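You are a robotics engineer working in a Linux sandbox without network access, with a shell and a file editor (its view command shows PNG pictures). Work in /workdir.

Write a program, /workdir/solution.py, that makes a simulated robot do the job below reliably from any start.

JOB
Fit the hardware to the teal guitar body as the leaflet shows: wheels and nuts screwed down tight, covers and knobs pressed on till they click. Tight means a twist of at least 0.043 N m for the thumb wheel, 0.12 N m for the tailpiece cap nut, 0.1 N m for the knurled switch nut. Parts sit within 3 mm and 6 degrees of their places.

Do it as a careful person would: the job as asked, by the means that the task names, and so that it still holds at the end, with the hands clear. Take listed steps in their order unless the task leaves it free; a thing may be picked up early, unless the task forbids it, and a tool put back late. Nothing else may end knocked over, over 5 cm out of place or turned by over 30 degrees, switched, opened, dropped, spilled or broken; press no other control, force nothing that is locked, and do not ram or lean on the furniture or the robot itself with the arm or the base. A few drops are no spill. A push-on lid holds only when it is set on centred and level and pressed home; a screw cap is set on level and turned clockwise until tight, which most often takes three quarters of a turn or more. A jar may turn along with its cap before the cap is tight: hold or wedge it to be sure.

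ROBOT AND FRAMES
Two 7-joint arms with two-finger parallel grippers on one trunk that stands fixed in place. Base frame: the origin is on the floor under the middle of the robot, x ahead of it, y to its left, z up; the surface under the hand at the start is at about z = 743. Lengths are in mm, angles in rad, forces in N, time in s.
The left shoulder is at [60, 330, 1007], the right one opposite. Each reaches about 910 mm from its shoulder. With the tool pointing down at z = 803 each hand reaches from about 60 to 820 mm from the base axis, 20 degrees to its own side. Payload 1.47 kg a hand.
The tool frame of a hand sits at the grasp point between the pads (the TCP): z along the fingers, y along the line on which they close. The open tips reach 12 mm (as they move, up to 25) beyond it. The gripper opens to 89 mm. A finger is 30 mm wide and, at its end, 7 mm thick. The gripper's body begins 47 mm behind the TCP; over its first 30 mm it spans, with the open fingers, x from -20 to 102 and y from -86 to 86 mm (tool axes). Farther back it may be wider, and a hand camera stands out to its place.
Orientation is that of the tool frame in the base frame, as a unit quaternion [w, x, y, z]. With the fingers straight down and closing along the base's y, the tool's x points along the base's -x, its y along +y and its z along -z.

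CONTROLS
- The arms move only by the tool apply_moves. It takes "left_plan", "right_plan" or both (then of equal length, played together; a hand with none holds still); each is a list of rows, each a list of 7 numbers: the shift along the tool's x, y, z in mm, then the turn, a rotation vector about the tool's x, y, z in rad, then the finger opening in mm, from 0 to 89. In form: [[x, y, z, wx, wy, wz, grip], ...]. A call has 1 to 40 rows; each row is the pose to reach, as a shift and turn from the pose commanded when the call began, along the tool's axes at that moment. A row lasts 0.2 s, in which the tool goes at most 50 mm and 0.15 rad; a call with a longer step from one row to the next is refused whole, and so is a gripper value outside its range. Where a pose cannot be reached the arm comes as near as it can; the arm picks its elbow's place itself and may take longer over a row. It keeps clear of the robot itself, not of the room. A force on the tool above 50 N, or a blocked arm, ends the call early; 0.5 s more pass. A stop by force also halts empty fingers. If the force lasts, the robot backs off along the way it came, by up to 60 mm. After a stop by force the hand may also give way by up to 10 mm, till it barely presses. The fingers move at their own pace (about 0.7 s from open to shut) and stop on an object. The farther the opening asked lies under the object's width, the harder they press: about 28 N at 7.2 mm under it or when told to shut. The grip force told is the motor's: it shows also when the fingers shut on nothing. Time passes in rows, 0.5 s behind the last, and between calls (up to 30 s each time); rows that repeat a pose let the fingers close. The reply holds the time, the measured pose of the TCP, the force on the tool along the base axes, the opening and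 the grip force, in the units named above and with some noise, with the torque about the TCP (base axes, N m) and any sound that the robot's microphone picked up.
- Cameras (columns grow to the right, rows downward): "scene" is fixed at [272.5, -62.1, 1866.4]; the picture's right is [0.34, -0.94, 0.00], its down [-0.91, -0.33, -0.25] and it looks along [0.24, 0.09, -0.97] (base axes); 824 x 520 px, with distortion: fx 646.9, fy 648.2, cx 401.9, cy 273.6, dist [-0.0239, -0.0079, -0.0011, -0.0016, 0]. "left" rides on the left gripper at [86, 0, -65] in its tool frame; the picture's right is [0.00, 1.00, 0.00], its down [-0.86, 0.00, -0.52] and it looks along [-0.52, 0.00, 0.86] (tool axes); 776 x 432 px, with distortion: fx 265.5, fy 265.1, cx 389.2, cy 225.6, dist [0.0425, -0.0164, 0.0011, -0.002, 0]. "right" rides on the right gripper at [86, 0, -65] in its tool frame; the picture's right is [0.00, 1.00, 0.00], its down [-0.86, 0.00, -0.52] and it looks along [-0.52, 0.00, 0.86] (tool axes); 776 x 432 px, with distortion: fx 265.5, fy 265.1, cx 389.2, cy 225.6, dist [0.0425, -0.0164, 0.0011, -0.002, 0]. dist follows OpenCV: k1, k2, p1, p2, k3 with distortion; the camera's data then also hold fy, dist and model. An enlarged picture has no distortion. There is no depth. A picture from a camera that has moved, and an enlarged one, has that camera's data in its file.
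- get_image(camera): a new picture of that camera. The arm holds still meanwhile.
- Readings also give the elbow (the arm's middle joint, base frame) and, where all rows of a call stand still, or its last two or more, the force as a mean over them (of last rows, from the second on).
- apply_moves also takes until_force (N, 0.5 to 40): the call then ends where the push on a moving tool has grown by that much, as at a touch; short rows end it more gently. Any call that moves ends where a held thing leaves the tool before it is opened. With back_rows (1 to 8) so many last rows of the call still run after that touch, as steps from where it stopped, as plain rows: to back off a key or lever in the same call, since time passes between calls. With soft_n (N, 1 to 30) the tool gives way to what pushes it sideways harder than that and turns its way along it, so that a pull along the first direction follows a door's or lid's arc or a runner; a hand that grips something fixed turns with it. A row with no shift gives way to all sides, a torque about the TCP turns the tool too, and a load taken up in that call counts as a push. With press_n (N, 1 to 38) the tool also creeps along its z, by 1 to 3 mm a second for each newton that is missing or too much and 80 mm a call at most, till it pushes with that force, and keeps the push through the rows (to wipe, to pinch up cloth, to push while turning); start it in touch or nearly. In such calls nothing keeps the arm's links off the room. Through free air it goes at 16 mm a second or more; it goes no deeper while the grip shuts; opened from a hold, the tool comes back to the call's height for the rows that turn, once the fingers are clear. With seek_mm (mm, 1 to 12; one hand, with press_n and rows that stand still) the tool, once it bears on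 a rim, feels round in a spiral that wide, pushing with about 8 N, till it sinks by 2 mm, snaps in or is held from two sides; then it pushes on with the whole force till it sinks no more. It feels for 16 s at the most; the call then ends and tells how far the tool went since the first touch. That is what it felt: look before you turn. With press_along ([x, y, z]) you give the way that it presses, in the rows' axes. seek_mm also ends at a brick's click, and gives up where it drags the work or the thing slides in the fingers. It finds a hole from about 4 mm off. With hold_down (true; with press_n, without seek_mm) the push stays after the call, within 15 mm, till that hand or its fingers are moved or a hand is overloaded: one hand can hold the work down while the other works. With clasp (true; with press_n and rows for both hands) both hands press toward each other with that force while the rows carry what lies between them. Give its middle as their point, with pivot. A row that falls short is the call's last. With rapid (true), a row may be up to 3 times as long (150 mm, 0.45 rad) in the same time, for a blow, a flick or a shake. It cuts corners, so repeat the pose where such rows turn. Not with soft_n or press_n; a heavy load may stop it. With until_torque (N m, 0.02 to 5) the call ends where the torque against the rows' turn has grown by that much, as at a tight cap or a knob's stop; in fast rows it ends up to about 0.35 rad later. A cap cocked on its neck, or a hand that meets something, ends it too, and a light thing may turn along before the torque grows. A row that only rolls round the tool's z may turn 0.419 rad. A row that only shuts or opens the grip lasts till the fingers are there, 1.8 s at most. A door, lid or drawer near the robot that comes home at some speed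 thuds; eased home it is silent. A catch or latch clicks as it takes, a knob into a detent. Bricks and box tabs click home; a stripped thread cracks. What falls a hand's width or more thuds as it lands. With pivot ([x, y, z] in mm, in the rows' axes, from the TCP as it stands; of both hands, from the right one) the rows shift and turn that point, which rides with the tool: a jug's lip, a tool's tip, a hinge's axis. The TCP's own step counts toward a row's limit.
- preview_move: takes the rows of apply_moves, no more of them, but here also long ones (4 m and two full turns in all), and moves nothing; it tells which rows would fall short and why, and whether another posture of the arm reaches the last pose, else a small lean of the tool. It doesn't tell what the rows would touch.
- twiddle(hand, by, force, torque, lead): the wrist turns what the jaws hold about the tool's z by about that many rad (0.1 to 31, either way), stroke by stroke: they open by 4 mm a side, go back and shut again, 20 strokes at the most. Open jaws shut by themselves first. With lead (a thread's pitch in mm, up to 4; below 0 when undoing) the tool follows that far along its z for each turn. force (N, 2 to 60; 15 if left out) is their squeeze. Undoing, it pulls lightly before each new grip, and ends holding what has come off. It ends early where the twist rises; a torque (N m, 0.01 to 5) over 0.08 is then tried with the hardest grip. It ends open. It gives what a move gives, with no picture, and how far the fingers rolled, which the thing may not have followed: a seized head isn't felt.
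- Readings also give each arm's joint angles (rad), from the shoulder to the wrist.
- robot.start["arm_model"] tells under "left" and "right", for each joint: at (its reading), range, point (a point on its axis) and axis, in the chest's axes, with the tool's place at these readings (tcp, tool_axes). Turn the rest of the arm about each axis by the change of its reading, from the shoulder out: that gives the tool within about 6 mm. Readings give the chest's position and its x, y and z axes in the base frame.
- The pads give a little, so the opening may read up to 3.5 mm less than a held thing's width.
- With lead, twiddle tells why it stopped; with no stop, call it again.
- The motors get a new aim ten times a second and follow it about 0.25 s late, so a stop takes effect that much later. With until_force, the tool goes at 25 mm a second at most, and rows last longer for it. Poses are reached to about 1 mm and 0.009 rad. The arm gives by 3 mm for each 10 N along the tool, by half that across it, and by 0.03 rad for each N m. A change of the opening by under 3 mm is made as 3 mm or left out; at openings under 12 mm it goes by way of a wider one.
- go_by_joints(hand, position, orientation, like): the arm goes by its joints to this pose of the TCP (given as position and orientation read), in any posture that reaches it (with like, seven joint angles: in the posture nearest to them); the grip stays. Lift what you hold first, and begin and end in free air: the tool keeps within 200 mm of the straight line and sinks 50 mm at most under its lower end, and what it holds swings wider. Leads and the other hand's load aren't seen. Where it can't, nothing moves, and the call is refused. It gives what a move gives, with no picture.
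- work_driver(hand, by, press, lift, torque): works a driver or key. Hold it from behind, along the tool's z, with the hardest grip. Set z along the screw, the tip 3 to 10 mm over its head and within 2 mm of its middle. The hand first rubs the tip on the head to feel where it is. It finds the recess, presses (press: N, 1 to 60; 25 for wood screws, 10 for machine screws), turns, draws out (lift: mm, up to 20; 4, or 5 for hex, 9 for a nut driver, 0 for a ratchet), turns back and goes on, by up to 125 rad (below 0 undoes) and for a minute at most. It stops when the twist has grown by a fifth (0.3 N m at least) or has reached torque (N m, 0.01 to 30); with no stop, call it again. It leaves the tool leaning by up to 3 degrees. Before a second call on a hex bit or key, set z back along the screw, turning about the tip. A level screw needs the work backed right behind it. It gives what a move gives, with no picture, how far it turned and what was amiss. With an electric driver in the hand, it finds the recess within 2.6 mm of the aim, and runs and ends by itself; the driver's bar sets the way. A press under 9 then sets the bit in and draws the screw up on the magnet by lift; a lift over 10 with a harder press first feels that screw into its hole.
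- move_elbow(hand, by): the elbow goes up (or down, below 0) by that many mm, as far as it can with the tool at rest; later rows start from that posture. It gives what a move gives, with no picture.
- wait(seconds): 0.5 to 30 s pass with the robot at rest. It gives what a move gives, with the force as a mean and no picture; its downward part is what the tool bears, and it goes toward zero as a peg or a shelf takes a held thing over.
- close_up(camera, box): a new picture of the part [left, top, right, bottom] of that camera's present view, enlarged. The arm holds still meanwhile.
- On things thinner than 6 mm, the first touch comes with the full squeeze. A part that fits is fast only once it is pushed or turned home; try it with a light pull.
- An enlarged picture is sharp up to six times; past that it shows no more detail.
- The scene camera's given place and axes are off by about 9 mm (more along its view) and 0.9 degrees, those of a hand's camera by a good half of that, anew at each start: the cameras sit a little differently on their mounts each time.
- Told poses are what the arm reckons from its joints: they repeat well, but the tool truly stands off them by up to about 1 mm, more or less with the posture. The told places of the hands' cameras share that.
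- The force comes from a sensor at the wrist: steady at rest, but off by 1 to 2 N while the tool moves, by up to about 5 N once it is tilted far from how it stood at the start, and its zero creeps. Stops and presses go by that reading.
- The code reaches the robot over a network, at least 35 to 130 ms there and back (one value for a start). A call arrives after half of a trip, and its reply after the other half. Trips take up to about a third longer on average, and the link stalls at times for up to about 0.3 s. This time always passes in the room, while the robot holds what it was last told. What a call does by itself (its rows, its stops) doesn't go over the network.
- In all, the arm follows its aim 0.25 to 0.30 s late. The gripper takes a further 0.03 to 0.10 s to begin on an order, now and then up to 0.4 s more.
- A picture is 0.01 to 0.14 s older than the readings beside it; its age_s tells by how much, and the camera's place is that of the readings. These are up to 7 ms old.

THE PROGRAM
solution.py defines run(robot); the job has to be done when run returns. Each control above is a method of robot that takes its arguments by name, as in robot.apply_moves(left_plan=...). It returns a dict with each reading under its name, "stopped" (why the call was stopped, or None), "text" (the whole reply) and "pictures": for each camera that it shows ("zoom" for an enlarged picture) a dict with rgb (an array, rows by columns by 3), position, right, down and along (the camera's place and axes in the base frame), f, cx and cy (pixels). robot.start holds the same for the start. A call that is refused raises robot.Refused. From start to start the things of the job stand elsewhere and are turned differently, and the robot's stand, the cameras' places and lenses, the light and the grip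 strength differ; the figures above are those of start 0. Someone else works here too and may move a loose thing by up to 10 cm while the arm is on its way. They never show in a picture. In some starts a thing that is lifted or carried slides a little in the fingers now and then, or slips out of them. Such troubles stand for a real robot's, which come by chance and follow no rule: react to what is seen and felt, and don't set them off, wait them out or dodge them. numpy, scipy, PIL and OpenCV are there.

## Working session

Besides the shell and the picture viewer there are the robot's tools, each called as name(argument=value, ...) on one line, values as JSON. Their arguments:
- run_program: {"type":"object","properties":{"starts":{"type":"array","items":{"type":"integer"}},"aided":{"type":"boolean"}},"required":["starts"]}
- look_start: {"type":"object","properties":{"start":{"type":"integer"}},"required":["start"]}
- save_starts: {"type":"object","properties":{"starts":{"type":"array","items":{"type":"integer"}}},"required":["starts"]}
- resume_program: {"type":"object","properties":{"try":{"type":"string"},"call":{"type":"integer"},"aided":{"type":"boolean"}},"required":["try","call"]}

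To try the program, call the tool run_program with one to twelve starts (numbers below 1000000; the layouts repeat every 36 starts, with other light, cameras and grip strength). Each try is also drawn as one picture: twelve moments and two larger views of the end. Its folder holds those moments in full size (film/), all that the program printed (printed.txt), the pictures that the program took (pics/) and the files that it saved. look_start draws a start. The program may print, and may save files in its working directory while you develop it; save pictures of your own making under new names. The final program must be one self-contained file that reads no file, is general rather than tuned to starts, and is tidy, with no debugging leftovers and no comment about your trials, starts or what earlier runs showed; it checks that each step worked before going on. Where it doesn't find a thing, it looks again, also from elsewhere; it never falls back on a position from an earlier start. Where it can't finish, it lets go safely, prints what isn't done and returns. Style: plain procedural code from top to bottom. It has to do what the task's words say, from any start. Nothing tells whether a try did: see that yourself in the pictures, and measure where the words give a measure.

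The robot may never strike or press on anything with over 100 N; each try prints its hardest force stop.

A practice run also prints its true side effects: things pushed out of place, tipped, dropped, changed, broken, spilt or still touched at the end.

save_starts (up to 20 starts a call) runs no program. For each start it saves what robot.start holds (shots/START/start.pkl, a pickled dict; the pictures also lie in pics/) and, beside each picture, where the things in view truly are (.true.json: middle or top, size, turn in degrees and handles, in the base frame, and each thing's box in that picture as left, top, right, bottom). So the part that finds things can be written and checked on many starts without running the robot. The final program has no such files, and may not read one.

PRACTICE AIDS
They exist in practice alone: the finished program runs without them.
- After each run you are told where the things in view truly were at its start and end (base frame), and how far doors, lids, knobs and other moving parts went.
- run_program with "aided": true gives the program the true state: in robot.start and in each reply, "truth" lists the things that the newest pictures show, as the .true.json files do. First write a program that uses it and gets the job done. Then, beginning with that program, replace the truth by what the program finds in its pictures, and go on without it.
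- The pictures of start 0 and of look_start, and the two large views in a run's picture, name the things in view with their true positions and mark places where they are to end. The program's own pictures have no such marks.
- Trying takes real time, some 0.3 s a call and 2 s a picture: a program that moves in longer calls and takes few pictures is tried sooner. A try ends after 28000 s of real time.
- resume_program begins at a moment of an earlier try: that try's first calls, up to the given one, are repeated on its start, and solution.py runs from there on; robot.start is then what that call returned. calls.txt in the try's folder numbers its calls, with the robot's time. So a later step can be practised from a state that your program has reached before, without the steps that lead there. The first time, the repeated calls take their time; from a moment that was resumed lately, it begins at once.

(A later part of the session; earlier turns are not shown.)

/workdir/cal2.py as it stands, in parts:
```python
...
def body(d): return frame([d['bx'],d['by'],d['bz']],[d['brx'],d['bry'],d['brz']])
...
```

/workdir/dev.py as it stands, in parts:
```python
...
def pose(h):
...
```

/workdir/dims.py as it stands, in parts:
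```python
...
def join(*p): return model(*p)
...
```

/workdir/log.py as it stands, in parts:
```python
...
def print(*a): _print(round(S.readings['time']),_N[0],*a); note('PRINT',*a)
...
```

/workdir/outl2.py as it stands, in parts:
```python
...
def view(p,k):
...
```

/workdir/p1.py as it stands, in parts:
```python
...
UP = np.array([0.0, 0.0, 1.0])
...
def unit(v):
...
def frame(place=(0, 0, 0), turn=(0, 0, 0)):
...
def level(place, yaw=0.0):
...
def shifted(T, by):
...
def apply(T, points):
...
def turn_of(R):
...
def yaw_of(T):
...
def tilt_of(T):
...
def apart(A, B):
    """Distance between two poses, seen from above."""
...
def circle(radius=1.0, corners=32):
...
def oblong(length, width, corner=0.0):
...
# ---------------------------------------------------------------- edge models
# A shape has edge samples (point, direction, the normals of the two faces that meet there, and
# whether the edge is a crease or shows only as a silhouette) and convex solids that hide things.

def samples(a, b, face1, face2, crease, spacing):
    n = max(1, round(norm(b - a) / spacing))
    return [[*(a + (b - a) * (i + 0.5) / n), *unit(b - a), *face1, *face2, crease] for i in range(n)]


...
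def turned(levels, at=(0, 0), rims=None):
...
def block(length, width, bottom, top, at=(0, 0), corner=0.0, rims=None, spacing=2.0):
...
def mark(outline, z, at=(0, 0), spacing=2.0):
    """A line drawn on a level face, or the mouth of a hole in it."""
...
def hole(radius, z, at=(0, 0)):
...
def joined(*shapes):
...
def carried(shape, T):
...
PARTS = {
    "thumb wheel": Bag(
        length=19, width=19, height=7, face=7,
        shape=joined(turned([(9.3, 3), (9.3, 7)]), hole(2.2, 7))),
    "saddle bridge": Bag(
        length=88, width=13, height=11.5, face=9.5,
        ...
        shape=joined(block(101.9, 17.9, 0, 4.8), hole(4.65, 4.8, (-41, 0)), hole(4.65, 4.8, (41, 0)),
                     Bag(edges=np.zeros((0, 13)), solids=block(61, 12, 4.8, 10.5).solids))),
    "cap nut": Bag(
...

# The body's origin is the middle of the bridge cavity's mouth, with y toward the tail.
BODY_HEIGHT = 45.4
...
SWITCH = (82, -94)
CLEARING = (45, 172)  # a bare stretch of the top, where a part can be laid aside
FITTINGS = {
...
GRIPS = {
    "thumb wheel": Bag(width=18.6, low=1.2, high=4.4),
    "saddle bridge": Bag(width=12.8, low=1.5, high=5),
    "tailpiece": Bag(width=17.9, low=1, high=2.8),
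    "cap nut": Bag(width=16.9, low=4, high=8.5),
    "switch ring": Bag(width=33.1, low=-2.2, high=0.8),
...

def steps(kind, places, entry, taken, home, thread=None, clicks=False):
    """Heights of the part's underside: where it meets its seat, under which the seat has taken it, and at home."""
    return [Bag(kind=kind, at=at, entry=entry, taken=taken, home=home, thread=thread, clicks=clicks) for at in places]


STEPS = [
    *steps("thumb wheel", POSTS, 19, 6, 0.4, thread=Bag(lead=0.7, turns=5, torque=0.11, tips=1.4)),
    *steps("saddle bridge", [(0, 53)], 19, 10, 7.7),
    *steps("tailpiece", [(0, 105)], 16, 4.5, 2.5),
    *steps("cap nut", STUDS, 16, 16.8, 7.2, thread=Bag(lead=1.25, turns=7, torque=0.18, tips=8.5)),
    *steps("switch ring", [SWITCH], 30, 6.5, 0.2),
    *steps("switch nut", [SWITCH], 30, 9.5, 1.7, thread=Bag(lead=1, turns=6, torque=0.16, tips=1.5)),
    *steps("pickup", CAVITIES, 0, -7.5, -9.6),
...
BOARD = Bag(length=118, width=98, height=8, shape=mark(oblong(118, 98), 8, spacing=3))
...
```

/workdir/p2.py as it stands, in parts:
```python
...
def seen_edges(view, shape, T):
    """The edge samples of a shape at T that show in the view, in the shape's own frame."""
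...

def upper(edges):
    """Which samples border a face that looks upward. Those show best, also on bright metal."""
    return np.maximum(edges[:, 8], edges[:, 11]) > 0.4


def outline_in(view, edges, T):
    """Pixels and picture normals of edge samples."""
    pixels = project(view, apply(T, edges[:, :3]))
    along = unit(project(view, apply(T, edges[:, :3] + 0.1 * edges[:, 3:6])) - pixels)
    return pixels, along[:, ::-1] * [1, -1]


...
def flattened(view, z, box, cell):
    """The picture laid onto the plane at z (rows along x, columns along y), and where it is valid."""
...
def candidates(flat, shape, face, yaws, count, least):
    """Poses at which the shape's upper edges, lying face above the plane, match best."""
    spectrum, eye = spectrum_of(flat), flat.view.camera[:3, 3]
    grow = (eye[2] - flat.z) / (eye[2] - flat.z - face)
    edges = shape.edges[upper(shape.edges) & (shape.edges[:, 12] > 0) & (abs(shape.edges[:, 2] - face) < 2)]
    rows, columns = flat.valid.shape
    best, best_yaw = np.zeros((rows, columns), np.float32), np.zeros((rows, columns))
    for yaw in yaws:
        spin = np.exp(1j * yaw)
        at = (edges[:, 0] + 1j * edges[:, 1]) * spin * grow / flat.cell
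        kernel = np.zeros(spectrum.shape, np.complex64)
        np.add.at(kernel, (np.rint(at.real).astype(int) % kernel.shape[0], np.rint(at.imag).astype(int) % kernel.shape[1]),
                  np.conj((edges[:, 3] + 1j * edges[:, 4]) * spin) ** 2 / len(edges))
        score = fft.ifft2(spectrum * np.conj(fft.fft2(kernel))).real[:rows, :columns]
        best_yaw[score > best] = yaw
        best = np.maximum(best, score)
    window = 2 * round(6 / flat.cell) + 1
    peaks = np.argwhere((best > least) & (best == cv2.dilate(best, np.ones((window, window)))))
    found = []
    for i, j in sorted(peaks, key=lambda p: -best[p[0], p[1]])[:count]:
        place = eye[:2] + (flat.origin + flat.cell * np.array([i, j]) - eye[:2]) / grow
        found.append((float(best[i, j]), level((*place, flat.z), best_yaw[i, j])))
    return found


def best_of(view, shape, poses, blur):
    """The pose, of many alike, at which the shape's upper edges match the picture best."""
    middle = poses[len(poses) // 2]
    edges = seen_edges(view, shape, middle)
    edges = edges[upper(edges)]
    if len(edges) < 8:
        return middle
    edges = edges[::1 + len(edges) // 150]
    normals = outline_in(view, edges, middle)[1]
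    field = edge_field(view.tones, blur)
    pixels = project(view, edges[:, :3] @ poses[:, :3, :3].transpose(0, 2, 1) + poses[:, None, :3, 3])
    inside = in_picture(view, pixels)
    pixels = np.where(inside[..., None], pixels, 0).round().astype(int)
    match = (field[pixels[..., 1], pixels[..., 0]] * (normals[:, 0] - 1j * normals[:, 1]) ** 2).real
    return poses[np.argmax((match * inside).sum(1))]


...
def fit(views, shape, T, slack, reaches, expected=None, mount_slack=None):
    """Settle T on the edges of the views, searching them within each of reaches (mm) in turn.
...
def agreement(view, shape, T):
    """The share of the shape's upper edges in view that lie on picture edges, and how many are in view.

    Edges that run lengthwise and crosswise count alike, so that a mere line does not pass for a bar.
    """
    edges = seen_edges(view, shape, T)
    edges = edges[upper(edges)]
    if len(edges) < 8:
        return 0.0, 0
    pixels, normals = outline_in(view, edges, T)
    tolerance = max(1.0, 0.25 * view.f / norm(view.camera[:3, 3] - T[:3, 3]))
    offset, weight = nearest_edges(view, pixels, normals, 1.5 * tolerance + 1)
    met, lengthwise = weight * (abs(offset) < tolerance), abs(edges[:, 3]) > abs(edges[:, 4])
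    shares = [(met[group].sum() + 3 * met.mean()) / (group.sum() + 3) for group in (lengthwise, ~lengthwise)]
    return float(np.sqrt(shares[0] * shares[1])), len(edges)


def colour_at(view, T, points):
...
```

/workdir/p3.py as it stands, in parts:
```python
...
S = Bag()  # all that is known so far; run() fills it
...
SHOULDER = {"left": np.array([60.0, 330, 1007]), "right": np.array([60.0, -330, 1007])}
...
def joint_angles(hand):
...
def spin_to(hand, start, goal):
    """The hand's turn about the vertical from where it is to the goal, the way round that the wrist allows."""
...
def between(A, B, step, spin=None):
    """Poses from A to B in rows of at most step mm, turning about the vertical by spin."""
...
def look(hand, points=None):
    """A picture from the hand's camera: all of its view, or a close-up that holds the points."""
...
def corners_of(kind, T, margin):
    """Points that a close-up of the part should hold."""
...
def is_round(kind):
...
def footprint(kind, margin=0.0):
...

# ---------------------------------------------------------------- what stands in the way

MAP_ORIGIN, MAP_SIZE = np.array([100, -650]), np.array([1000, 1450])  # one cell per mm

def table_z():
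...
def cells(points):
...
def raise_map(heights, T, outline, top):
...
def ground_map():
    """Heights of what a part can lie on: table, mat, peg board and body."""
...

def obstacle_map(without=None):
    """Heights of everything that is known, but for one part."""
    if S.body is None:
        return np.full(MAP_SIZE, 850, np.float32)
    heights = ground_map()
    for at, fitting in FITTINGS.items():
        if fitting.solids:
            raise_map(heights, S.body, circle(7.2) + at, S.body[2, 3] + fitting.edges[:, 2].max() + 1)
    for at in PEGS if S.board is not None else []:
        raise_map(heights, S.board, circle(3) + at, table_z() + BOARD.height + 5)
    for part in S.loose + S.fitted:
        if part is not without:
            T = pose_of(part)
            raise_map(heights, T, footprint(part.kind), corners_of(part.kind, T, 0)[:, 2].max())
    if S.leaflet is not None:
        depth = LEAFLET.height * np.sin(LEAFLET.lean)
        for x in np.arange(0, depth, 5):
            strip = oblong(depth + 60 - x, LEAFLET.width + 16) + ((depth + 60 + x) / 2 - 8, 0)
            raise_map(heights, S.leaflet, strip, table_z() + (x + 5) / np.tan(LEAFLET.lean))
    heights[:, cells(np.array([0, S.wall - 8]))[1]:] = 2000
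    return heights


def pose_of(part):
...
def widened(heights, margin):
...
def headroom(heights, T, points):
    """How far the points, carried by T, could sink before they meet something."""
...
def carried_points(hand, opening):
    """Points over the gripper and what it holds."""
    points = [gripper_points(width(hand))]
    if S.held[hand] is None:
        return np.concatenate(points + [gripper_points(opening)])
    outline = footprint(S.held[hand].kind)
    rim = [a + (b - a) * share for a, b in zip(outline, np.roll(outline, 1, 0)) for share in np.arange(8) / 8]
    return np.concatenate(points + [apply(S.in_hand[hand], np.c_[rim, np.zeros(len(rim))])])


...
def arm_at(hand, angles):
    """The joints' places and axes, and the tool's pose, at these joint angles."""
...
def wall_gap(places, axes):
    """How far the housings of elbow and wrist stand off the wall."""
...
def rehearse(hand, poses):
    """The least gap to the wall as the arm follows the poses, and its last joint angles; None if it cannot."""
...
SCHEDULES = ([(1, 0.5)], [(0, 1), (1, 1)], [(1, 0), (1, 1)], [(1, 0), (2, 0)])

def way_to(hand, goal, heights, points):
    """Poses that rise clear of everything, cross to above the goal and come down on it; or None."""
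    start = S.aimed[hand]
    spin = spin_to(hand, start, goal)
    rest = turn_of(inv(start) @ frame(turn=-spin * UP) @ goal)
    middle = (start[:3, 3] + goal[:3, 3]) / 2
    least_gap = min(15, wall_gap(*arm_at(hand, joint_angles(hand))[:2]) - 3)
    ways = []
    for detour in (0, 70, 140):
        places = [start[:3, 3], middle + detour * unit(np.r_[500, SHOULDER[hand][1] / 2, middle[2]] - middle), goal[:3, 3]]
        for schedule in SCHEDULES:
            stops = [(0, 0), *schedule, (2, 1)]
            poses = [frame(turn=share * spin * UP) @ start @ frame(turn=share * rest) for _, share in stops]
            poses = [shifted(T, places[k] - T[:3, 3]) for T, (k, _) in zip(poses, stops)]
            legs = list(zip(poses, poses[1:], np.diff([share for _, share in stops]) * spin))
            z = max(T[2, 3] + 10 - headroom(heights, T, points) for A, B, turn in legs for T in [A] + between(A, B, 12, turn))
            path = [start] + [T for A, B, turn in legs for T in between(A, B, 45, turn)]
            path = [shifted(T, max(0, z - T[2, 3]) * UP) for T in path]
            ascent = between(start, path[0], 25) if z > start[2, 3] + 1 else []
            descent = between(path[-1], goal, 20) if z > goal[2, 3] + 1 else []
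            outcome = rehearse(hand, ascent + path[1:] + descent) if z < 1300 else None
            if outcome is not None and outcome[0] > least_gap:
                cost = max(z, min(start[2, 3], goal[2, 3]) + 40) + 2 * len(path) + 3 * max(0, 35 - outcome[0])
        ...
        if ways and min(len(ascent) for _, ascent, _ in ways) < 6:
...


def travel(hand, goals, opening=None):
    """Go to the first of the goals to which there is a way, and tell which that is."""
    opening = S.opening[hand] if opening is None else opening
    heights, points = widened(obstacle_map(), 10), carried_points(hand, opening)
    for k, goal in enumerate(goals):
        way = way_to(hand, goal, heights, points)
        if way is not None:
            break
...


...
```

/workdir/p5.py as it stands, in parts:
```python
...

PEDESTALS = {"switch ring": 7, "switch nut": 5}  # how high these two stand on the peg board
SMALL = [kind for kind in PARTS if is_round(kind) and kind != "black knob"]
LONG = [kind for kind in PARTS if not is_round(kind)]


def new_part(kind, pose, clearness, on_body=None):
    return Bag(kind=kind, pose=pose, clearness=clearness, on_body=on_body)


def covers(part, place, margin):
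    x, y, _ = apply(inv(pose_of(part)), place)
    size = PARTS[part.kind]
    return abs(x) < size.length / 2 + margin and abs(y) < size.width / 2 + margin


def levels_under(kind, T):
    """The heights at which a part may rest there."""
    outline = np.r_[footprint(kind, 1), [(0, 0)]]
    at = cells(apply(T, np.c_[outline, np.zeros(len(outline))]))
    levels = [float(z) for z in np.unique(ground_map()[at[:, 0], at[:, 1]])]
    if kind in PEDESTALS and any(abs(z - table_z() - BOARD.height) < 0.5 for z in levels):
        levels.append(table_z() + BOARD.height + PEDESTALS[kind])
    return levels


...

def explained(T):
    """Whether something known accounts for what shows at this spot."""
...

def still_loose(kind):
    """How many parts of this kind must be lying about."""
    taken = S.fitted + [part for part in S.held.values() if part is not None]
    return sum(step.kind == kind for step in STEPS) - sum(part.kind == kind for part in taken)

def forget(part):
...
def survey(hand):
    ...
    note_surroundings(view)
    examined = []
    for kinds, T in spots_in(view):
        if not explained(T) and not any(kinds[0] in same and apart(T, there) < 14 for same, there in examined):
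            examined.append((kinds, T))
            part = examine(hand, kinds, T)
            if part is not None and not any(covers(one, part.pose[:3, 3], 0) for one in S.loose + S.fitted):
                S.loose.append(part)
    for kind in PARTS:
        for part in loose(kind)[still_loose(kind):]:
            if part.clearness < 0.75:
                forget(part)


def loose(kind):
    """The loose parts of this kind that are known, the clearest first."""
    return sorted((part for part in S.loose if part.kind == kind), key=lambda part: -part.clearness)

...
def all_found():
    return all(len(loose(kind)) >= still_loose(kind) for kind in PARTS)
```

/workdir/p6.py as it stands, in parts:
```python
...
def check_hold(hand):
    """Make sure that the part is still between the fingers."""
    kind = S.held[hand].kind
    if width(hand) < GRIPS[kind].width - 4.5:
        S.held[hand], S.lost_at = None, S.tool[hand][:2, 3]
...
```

View /workdir/tmp/a.png

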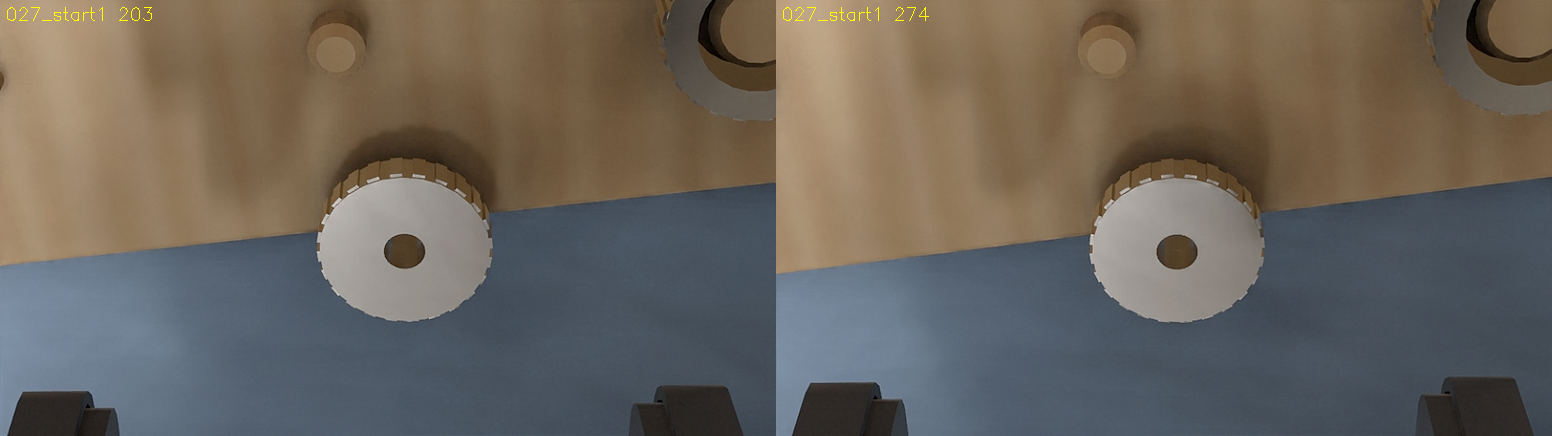

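```bash
cd /workdir && python3 - <<'E'
import re,glob,numpy as np
for s in (0,1,3,4,5,6,7,8,9,10,11,12):
    out=[]; kind=None; first=True; pitch=0
    for l in open(f'runs/027_start{s}/trace.txt'):
        m=re.match(r'   > approach (.*) (left|right) cost \d+ pitch (\S+)',l)
        if m: kind=m[1]; pitch=float(m[3]); first=True
        m=re.match(r'   > aim share (\S+) hand (\[.*?\]) (\[.*?\])',l)
        if m and first:
            first=False; p,t=eval(m[2]),eval(m[3])
            out.append(f"{kind.split()[-1][:3]}{'*' if pitch else ''}:{p[0]:.1f},{p[2]:.0f},{t[1]:.2f}")
    print(s,' '.join(out))
E
```

```text
0 whe:-0.4,26,0.00 whe:-0.1,26,-0.00 bri:0.2,27,0.00 tai:0.1,26,0.00
1 whe:-1.0,27,-0.01 whe:-0.6,28,-0.01 bri:0.1,27,-0.00 tai:0.1,26,-0.01 nut:-0.5,29,-0.01 nut:-0.4,29,0.00 rin*:-3.9,22,-0.15 nut:1.0,26,0.00 pic:-0.4,39,-0.01 pic:0.0,39,0.00 cov:-0.2,29,-0.00 cov:0.4,28,0.01 kno:-0.5,28,-0.00 kno:-0.1,29,-0.00 kno:-0.4,29,0.00 kno:-0.4,29,0.00
3 whe:-0.3,26,0.00 whe:-0.2,26,-0.01 bri:1.2,26,0.00 tai:0.1,26,-0.01 nut:-0.4,29,-0.01 nut:-0.4,29,-0.01 rin*:-6.6,22,-0.26 nut*:-5.0,26,-0.15 pic:-0.5,39,-0.01 pic:-0.6,39,-0.01 cov:-0.3,28,-0.00 cov*:-5.1,28,-0.14 kno:-0.4,29,-0.01 kno:-0.3,28,-0.01 kno:-0.4,28,-0.00 kno:-0.6,29,-0.01
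4 whe:0.2,28,-0.01 whe:-0.3,26,0.00 bri:-0.1,27,-0.00 tai:0.4,26,-0.00 nut:-0.5,29,-0.00 nut:-0.1,29,-0.01 rin*:-7.0,23,-0.30 nut*:-5.1,26,-0.16 pic:0.1,39,-0.01 pic:-0.8,39,-0.01 cov:0.3,29,-0.00 cov*:-5.0,28,-0.15 kno:-0.4,29,-0.01 kno:-0.5,29,-0.01 kno:0.1,29,-0.01 kno:0.3,29,-0.01
5 whe:-0.1,26,-0.00 whe:-0.0,27,-0.00 bri:0.4,26,0.01 tai:0.3,26,0.00 nut:0.0,30,0.00 nut*:-4.7,29,-0.16 rin*:-7.5,23,-0.27 nut*:-8.0,26,-0.31 pic:-0.7,39,-0.01 pic:-0.7,39,-0.01 cov:0.1,29,-0.00 cov:0.4,32,0.00 kno:-0.3,29,-0.00 kno:-0.1,29,-0.00 kno:-0.0,29,-0.01 kno:-0.4,29,-0.00
6 whe:-0.5,27,-0.01 whe:-0.1,26,0.00 bri:0.4,26,0.00 tai:-0.4,27,0.00
7 whe:0.1,26,-0.01 whe:-0.2,26,-0.01 bri:-0.6,26,0.00 tai:-0.0,27,-0.01 nut:0.0,29,-0.00 nut:0.0,29,-0.01 rin*:-5.2,22,-0.11 nut*:-5.5,26,-0.15 pic:-0.6,38,-0.01 pic:-0.5,39,-0.01 cov:-0.1,29,-0.00 cov:-0.2,29,-0.01 kno:-0.3,29,-0.01 kno:-0.3,29,-0.01 kno:-0.9,29,-0.01 kno:-0.1,28,-0.00
8 whe:0.2,26,0.00 whe:0.0,28,0.05 bri:0.7,26,0.00 tai*:5.1,27,0.15 nut:-0.1,29,0.02 nut:-0.6,29,0.02 nut:0.5,29,0.03 nut:-0.3,29,0.02 nut:-0.6,29,-0.01
9 whe:-0.5,26,-0.00 whe:-1.8,26,-0.01 bri:-0.3,27,-0.01 tai:0.4,26,0.00 nut:-0.5,29,-0.01 nut:-0.6,34,-0.02 rin:-0.0,22,-0.00 nut:-0.8,26,-0.00 pic:-0.1,39,-0.01 pic:-0.4,38,-0.01 cov:-0.1,28,-0.00 cov*:-5.4,29,-0.15 kno:-0.2,29,-0.01 kno:0.0,29,-0.00 kno:-0.2,28,-0.01 kno:-10.1,34,-0.15
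10 whe:-0.5,26,0.00 whe:-0.1,27,-0.01 bri:-1.0,27,0.01 tai:0.9,26,0.00 nut:-0.4,29,-0.01 nut:0.1,29,-0.00 rin*:-4.4,22,-0.15 nut*:-4.6,26,-0.15 pic:-1.0,39,-0.01 pic:0.2,38,-0.01 cov:0.5,28,-0.00 cov*:-8.7,32,-0.24 kno:-0.4,29,-0.00 kno:-0.5,30,-0.00 kno:0.1,30,-0.00 kno:0.1,29,-0.00
11 whe:-0.5,26,-0.01 whe:-0.0,26,-0.00 bri:-0.2,27,0.00 tai:0.4,26,-0.00 nut*:8.6,29,0.29 nut:-0.5,29,-0.00 rin:-0.2,23,-0.00 nut:0.3,25,-0.00 pic:-0.2,39,-0.01 pic:-0.4,39,-0.01 cov*:4.7,29,0.15 cov:-0.5,29,-0.01 kno:0.1,29,-0.00 kno:-0.6,29,-0.01 kno:0.1,29,-0.01 kno:0.1,28,-0.00
12 whe:-0.9,26,-0.02 whe:-0.2,29,-0.01 bri:1.0,25,0.03 tai:0.2,26,-0.00 nut:-0.5,30,-0.01 nut:-0.2,29,-0.01 rin*:-4.2,22,-0.15 nut:-0.3,26,-0.01 pic:-0.7,38,-0.01 pic:-1.2,39,-0.01 cov:0.7,33,-0.00 cov*:-9.3,28,-0.61 kno:0.3,29,-0.01 kno:-0.7,29,-0.00 kno:-0.1,28,-0.01 kno:-0.4,28,-0.01
```

```bash
cd /workdir && mkdir -p old && cp p?.py old/
python3 - <<'E'
def sub(f,a,b,n=1):
    s=open(f).read(); assert s.count(a)>=1,(f,a); open(f,'w').write(s.replace(a,b) if n==0 else s.replace(a,b,n))
def swap(f,start,end,new):
    s=open(f).read(); i=s.index(start); j=s.index(end,i+1) if end else len(s); open(f,'w').write(s[:i]+new+s[j:])

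# ---- p1
sub('p1.py','''# A shape has edge samples (point, direction, the normals of the two faces that meet there, and
# whether the edge is a crease or shows only as a silhouette) and convex solids that hide things.
''','''# A shape has convex solids that hide things, and edge samples: point, direction, the normals of the two
# faces that meet there, whether it is a crease or shows only as a silhouette, and whether it is telling.
# Telling edges border a face that looks upward; those show best, also on bright metal.
''')
sub('p1.py','''    return [[*(a + (b - a) * (i + 0.5) / n), *unit(b - a), *face1, *face2, crease] for i in range(n)]''',
'''    telling = max(face1[2], face2[2]) > 0.4
    return [[*(a + (b - a) * (i + 0.5) / n), *unit(b - a), *face1, *face2, crease, telling] for i in range(n)]''')
sub('p1.py','np.zeros((0, 13))','np.zeros((0, 14))',0)
sub('p1.py','''# The body's origin is''','''KINDS = list(PARTS)

# The body's origin is''')
sub('p1.py','''CLEARING = (45, 172)  # a bare stretch of the top, where a part can be laid aside''','''CLEARINGS = [(45, 172), (100, 115), (0, 170), (95, 40)]  # bare stretches of the top, where a part can be laid aside''')
sub('p1.py','''

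def steps(kind''','''

# A part that has fallen may lie on its side or on its head. Each such way to lie is a kind of its own.
OVERTURNED = frame(turn=(np.pi, 0, 0))
UNDERSIDES = {  # as they look with the part on its head, with z from the underside
    "thumb wheel": joined(turned([(4.5, -3), (4.5, 0)]), hole(2.2, 0)),
    "saddle bridge": joined(hole(2.57, 0, (-37, 0)), hole(2.57, 0, (37, 0))),
    "tailpiece": joined(hole(4.65, 0, (-41, 0)), hole(4.65, 0, (41, 0))),
    "cap nut": hole(4.3, 0),
    "switch nut": hole(6.3, 0),
    "pickup": block(85, 35, -8, 0),
    "cover": mark(oblong(82, 31.2, 3), 0),
    "gold knob": hole(3.2, 0),
    "black knob": hole(3.2, 0),
}


def add_way_to_lie(kind, on):
    """On its side, a round part has its top toward +x, a long one toward +y."""
    part = PARTS[kind]
    if on == "head":
        size, rest = (part.length, part.width, part.height), shifted(OVERTURNED, part.height * UP)
    elif part.length == part.width:
        size, rest = (part.height, part.width, part.width), frame((-part.height / 2, 0, part.width / 2), (0, np.pi / 2, 0))
    else:
        size, rest = (part.length, part.height, part.width), frame((0, -part.height / 2, part.width / 2), (-np.pi / 2, 0, 0))
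    shape = carried(joined(part.shape, carried(UNDERSIDES[kind], OVERTURNED)), rest)
    shape.edges[:, 13] = shape.edges[:, [8, 11]].max(1) > 0.4 if on == "head" else shape.edges[:, 2] > 2
    face = size[2] / 2 if on == "side" and size[0] < 50 else size[2] - 3 * (kind == "thumb wheel")
    outline = circle(size[0] / 2) if size[0] == size[1] else oblong(*size[:2])
    PARTS[f"{kind} on its {on}"] = Bag(length=size[0], width=size[1], height=size[2], face=face, shape=shape,
                                       plan=mark(outline, face), upright=kind, rest=rest)
    GRIPS[f"{kind} on its {on}"] = Bag(width=size[1] if on == "side" and size[0] > 50 else GRIPS[kind].width,
                                       low=max(0.5, face - 8), high=face - 2)


for name in KINDS:
    PARTS[name].plan, PARTS[name].upright, PARTS[name].rest = PARTS[name].shape, name, np.eye(4)
for name in UNDERSIDES:
    for way in ("side",) if name == "switch nut" else ("side", "head"):
        add_way_to_lie(name, way)


def steps(kind''')
sub('p1.py','torque=0.11, tips=1.4','torque=0.11, floor=2.3')
sub('p1.py','torque=0.18, tips=8.5','torque=0.18, floor=16.6')
sub('p1.py','torque=0.16, tips=1.5','torque=0.16, floor=3.6')
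sub('p1.py','''

STEPS = [''','''

# A thread's floor is the least height above the body at which the finger tips begin a turn.
STEPS = [''')
# ---- p2
swap('p2.py','def upper(edges)','def outline_in','''def telling(edges):
    return edges[edges[:, 13] > 0]


''')
sub('p2.py','''    edges = shape.edges[upper(shape.edges) & (shape.edges[:, 12] > 0) & (abs(shape.edges[:, 2] - face) < 2)]''','''    edges = telling(shape.edges[(shape.edges[:, 12] > 0) & (abs(shape.edges[:, 2] - face) < 2)])''')
sub('p2.py','''    edges = seen_edges(view, shape, middle)
    edges = edges[upper(edges)]''','''    edges = telling(seen_edges(view, shape, middle))''')
sub('p2.py','''    edges = seen_edges(view, shape, T)
    edges = edges[upper(edges)]''','''    edges = telling(seen_edges(view, shape, T))''')
sub('p2.py',"upper edges","telling edges",0)
# ---- p3
sub('p3.py','''        if fitting.solids:
            raise_map(heights, S.body, circle(7.2) + at, S.body[2, 3] + fitting.edges[:, 2].max() + 1)''','''        if fitting.solids:
            raise_map(heights, S.body, circle(7.2) + at, S.body[2, 3] + 2.5)
            raise_map(heights, S.body, circle(6 if at == SWITCH else 4) + at, S.body[2, 3] + fitting.edges[:, 2].max() + 1)''')
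sub('p3.py','''            T = pose_of(part)
            raise_map(heights, T, footprint(part.kind), corners_of(part.kind, T, 0)[:, 2].max())''','''            T = pose_of(part)
            top = corners_of(part.kind, T, 0)[:, 2].max()
            if part.kind == "tailpiece":
                raise_map(heights, T, oblong(61, 18), top)
                top -= 7
            raise_map(heights, T, footprint(part.kind), top)''')
swap('p3.py','def way_to','def travel','''def clear_heights(path, heights, points, slope):
    """For each pose of a path, a height that clears everything there; they change by slope mm a row at most."""
    needed = [max(T[2, 3] + 10 - headroom(heights, T, points) for T in [A] + between(A, B, 12))
              for A, B in zip(path, path[1:])]
    needed = np.maximum([needed[0]] + needed, needed + [needed[-1]])
    rows = np.arange(len(path))
    return (needed - slope * abs(rows[:, None] - rows)).max(1)


def way_to(hand, goal, heights, points):
    """Poses that rise clear of everything, cross to above the goal and come down on it; or None.

    A part is carried slowly and low, so that it comes to no harm if it falls.
    """
    start, laden = S.aimed[hand], S.held[hand] is not None
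    spin = spin_to(hand, start, goal)
    rest = turn_of(inv(start) @ frame(turn=-spin * UP) @ goal)
    middle = (start[:3, 3] + goal[:3, 3]) / 2
    least_gap = min(15, wall_gap(*arm_at(hand, joint_angles(hand))[:2]) - 3)
    ways = []
    for detour in (0, 70, 140):
        places = [start[:3, 3], middle + detour * unit(np.r_[500, SHOULDER[hand][1] / 2, middle[2]] - middle), goal[:3, 3]]
        for schedule in SCHEDULES:
            stops = [(0, 0), *schedule, (2, 1)]
            poses = [frame(turn=share * spin * UP) @ start @ frame(turn=share * rest) for _, share in stops]
            poses = [shifted(T, places[k] - T[:3, 3]) for T, (k, _) in zip(poses, stops)]
            legs = zip(poses, poses[1:], np.diff([share for _, share in stops]) * spin)
            path = [start] + [T for A, B, turn in legs for T in between(A, B, 22 if laden else 45, turn)]
            zs = clear_heights(path, heights, points, 22 if laden else 0)
            path = [shifted(T, (z - T[2, 3] if laden else max(0, z - T[2, 3])) * UP) for T, z in zip(path, zs)]
            ascent = between(start, path[0], 20) if abs(path[0][2, 3] - start[2, 3]) > 1 else []
            descent = between(path[-1], goal, 20) if abs(path[-1][2, 3] - goal[2, 3]) > 1 else []
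            outcome = rehearse(hand, ascent + path[1:] + descent) if zs.max() < 1300 else None
            if outcome is not None and outcome[0] > least_gap:
                cost = max(zs.max(), min(start[2, 3], goal[2, 3]) + 40) + 2 * len(path) + 3 * max(0, 35 - outcome[0])
                ways.append((cost + 60 * abs(outcome[1][2]), ascent, path[1:] + descent))
        if ways and min(len(ascent) for _, ascent, _ in ways) < 7:
            break
    return min(ways, key=lambda way: way[0])[1:] if ways else None


''')
sub('p3.py','''    heights, points = widened(obstacle_map(), 10), carried_points(hand, opening)
''','''    heights, points = widened(obstacle_map(), 10), carried_points(hand, opening)
    if S.held[hand] is not None:
        heights = np.maximum(heights, table_z() + 14)  # in case a part lies where none is known
''')
# ---- p5
swap('p5.py','PEDESTALS =','def new_part','''PEDESTALS = {"switch ring": 7, "switch nut": 5}  # how high these two stand on the peg board


def is_small(kind):
    return PARTS[kind].length < 50


def is_upright(kind):
    return PARTS[kind].upright == kind


def ways_to_lie(kind):
    """Only a kind of which a part has fallen is looked for on its side and head, too."""
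    upright = PARTS[kind].upright
    return [one for one in PARTS if one == upright or (PARTS[one].upright == upright and upright in S.fallen)]


def kinds_to_tell_apart(small):
    """Knobs are told apart by colour, after their shape is found."""
    kinds = [one.replace("black", "gold") for kind in KINDS if is_small(kind) == small for one in ways_to_lie(kind)]
    return list(dict.fromkeys(kinds))


''')
swap('p5.py','def levels_under','def explained','''def bearing_map(kind):
    """Heights of what a part of this kind may lie on."""
    return obstacle_map(with_loose=False) if PARTS[kind].upright in S.fallen else ground_map()


def levels_under(kind, T, heights):
    """The heights at which a part may rest there."""
    at = cells(apply(T, underside(kind, 2)))
    levels = []
    for z in np.unique(heights[at[:, 0], at[:, 1]]):
        if z < table_z() + 75 and not (levels and z < levels[-1] + 1.5):
            levels.append(float(z))
    if kind in PEDESTALS and any(abs(z - table_z() - BOARD.height) < 0.5 for z in levels):
        levels.append(table_z() + BOARD.height + PEDESTALS[kind])
    return levels


def leaning(view, kind, T, z, heights):
    """Settle a part that may lean on a step, with its lowest point at z. None if nothing would bear it there."""
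    size, spin = PARTS[kind], 1e-4 if is_round(kind) else 0.1
    T = fit([view], size.shape, T, (5, 5, 2.5, 0.15, 0.15, spin), (1.5, 1, 0.8, 0.6))
    sight, foot = T[:3, 3] - view.camera[:3, 3], underside(kind, -5 * (kind == "thumb wheel"))
    T = shifted(T, sight / sight[2] * (z - apply(T, foot)[:, 2].min()))
    T = fit([view], size.shape, T, (5, 5, 0.3, 0.02, 0.02, spin), (0.8, 0.6, 0.5, 0.4))
    gaps = [headroom(heights, T, [(x, y, 0)]) for x, y in circle(3, 8)]
    return T if kind in PEDESTALS or (max(gaps) > -1.5 and min(gaps) < 1.2 + 0.6 * size.length * tilt_of(T)) else None


def sightings(view, kind, near, radius):
    """The ways in which a part of this kind could lie near that pose in a close-up, as (agreement, kind, pose)."""
    size, heights, found = PARTS[kind], bearing_map(kind), []
    spread = np.arange(0, np.pi, 0.1) if is_small(kind) else np.arange(-0.3, 0.31, 0.03)
    yaws = [0] if is_round(kind) else yaw_of(near) + spread
    (x, y, _), half = near[:3, 3], radius + max(size.length, size.width) / 2 + size.height + 4
    for z in levels_under(kind, near, heights):
        flat = flattened(view, z, (x - half, x + half, y - half, y + half), 0.5 if is_small(kind) else 0.7)
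        poses = [T for _, T in candidates(flat, size.plan, size.face, yaws, 2, 0.15) if apart(T, near) < radius]
        for T in poses + [T @ level((0, 0, 0), np.pi) for T in poses if "side" in kind]:
            if levels_under(kind, T, heights) == [z]:
                slack = (5, 5, 0.6, 0.004, 0.004, 1e-4 if is_round(kind) else 0.1)
                T = fit([view], size.shape, T, slack, (2, 1.5, 1, 0.8, 0.6, 0.5, 0.4))
            elif (T := leaning(view, kind, T, z, heights)) is None:
                continue
            share, count = agreement(view, size.shape, T)
            found.append((share * min(1, count / 20), kind, T))
    return found


def likeliest(view, kinds, near, radius):
    """The part, of these kinds, that a close-up shows near that pose; or None."""
    found = [one for kind in kinds for one in sightings(view, kind, near, radius)]
    share, kind, T = max(found, key=lambda one: one[0], default=(0, None, None))
    if share < 0.52:
        return None
    if "knob" in kind:
        spots = np.c_[circle(10.5 if is_round(kind) else 4), np.full(32, PARTS[kind].height - 0.6)]
        red, _, blue = colour_at(view, T, spots)
        kind = ("gold " if (red - blue) / (red + blue + 20) > 0.38 else "black ") + kind.split(" ", 1)[1]
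    return new_part(kind, T, share)


def spots_in(view):
    """Where a wide picture may show a part, as (kind, pose): long parts first, and the likeliest first."""
    (x, y, z), spots = view.camera[:3, 3], []
    reach = 1.1 * (z - table_z())
    box = (max(x - reach, 150), min(x + reach, 920), max(y - reach, -560), min(y + reach, S.wall - 20))
    ground = ground_map()
    for height in (table_z(), S.body[2, 3]):
        flat = flattened(view, height, box, 1.2)
        for kind in kinds_to_tell_apart(False) + kinds_to_tell_apart(True):
            size, small = PARTS[kind], is_small(kind)
            yaws = [0] if is_round(kind) else np.arange(0, np.pi, 0.2 if small else 0.07)
            for score, T in candidates(flat, size.plan, size.face, yaws, 20, 0.48 if small else 0.4):
                if abs(ground[tuple(cells(T[:3, 3]))] - height) < 20:
                    spots.append((small, -score, kind, T))
    return [spot[2:] for spot in sorted(spots, key=lambda spot: spot[:2])]


''')
sub('p5.py','''- sum(part.kind == kind for part in taken)''','''- sum(PARTS[part.kind].upright == kind for part in taken)''')
swap('p5.py','    examined = []','def loose','''    examined = []
    for kind, T in spots_in(view):
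        if not explained(T) and not any(small == is_small(kind) and apart(T, there) < 14 for small, there in examined):
            examined.append((is_small(kind), T))
            part = likeliest(look(hand, corners_of(kind, T, 14)), kinds_to_tell_apart(is_small(kind)), T, 16)
            if part is not None and not any(covers(one, part.pose[:3, 3], 0) for one in S.loose + S.fitted):
                S.loose.append(part)
    for kind in KINDS:
        for part in loose(kind)[still_loose(kind):]:
            if part.clearness < 0.75:
                forget(part)


''')
sub('p5.py','if part.kind == kind), key','if PARTS[part.kind].upright == kind), key')
sub('p5.py','for kind in PARTS)','for kind in KINDS)')
sub('p3.py','def obstacle_map(without=None):\n    """Heights of everything that is known, but for one part."""','def obstacle_map(without=None, with_loose=True):\n    """Heights of everything that is known, but for one part or all loose ones."""')
sub('p3.py','    for part in S.loose + S.fitted:\n        if part is not without','    for part in S.fitted + (S.loose if with_loose else []):\n        if part is not without')
sub('p3.py','''    outline = footprint(S.held[hand].kind)
    rim = [a + (b - a) * share for a, b in zip(outline, np.roll(outline, 1, 0)) for share in np.arange(8) / 8]
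    return np.concatenate(points + [apply(S.in_hand[hand], np.c_[rim, np.zeros(len(rim))])])''','''    kind = S.held[hand].kind
    return np.concatenate(points + [apply(S.in_hand[hand], underside(kind)), corners_of(kind, S.in_hand[hand], 0)])''')
sub('p3.py','''

# ---------------------------------------------------------------- what stands''','''

def underside(kind, margin=0.0):
    """Points round the rim of a part's underside, and along its middle."""
    outline, shares = footprint(kind, margin), [0] if is_round(kind) else np.arange(12) / 12
    rim = np.array([a + (b - a) * share for a, b in zip(outline, np.roll(outline, 1, 0)) for share in shares])
    return np.c_[np.r_[rim, rim * (1, 0)], np.zeros(2 * len(rim))]


# ---------------------------------------------------------------- what stands''')
E
grep -n "examine\|CLEARING\|SMALL\|LONG\b\|upper(" p?.py log.py | cut -c1-120
```

```text
p1.py:192:CLEARINGS = [(45, 172), (100, 115), (0, 170), (95, 40)]  # bare stretches of the top, where a part can be laid
p5.py:143:    examined = []
p5.py:145:        if not explained(T) and not any(small == is_small(kind) and apart(T, there) < 14 for small, there in e
p5.py:146:            examined.append((is_small(kind), T))
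p6.py:152:    poses = [S.body @ level((*CLEARING, 15), turn) for turn in np.arange(0, 2 * np.pi, np.pi / 6)]
log.py:21:        if 'examine' in w and not KEEP_ALL: continue
log.py:26:        if 'examine' not in w: note(_N[0],control,h,w)
```

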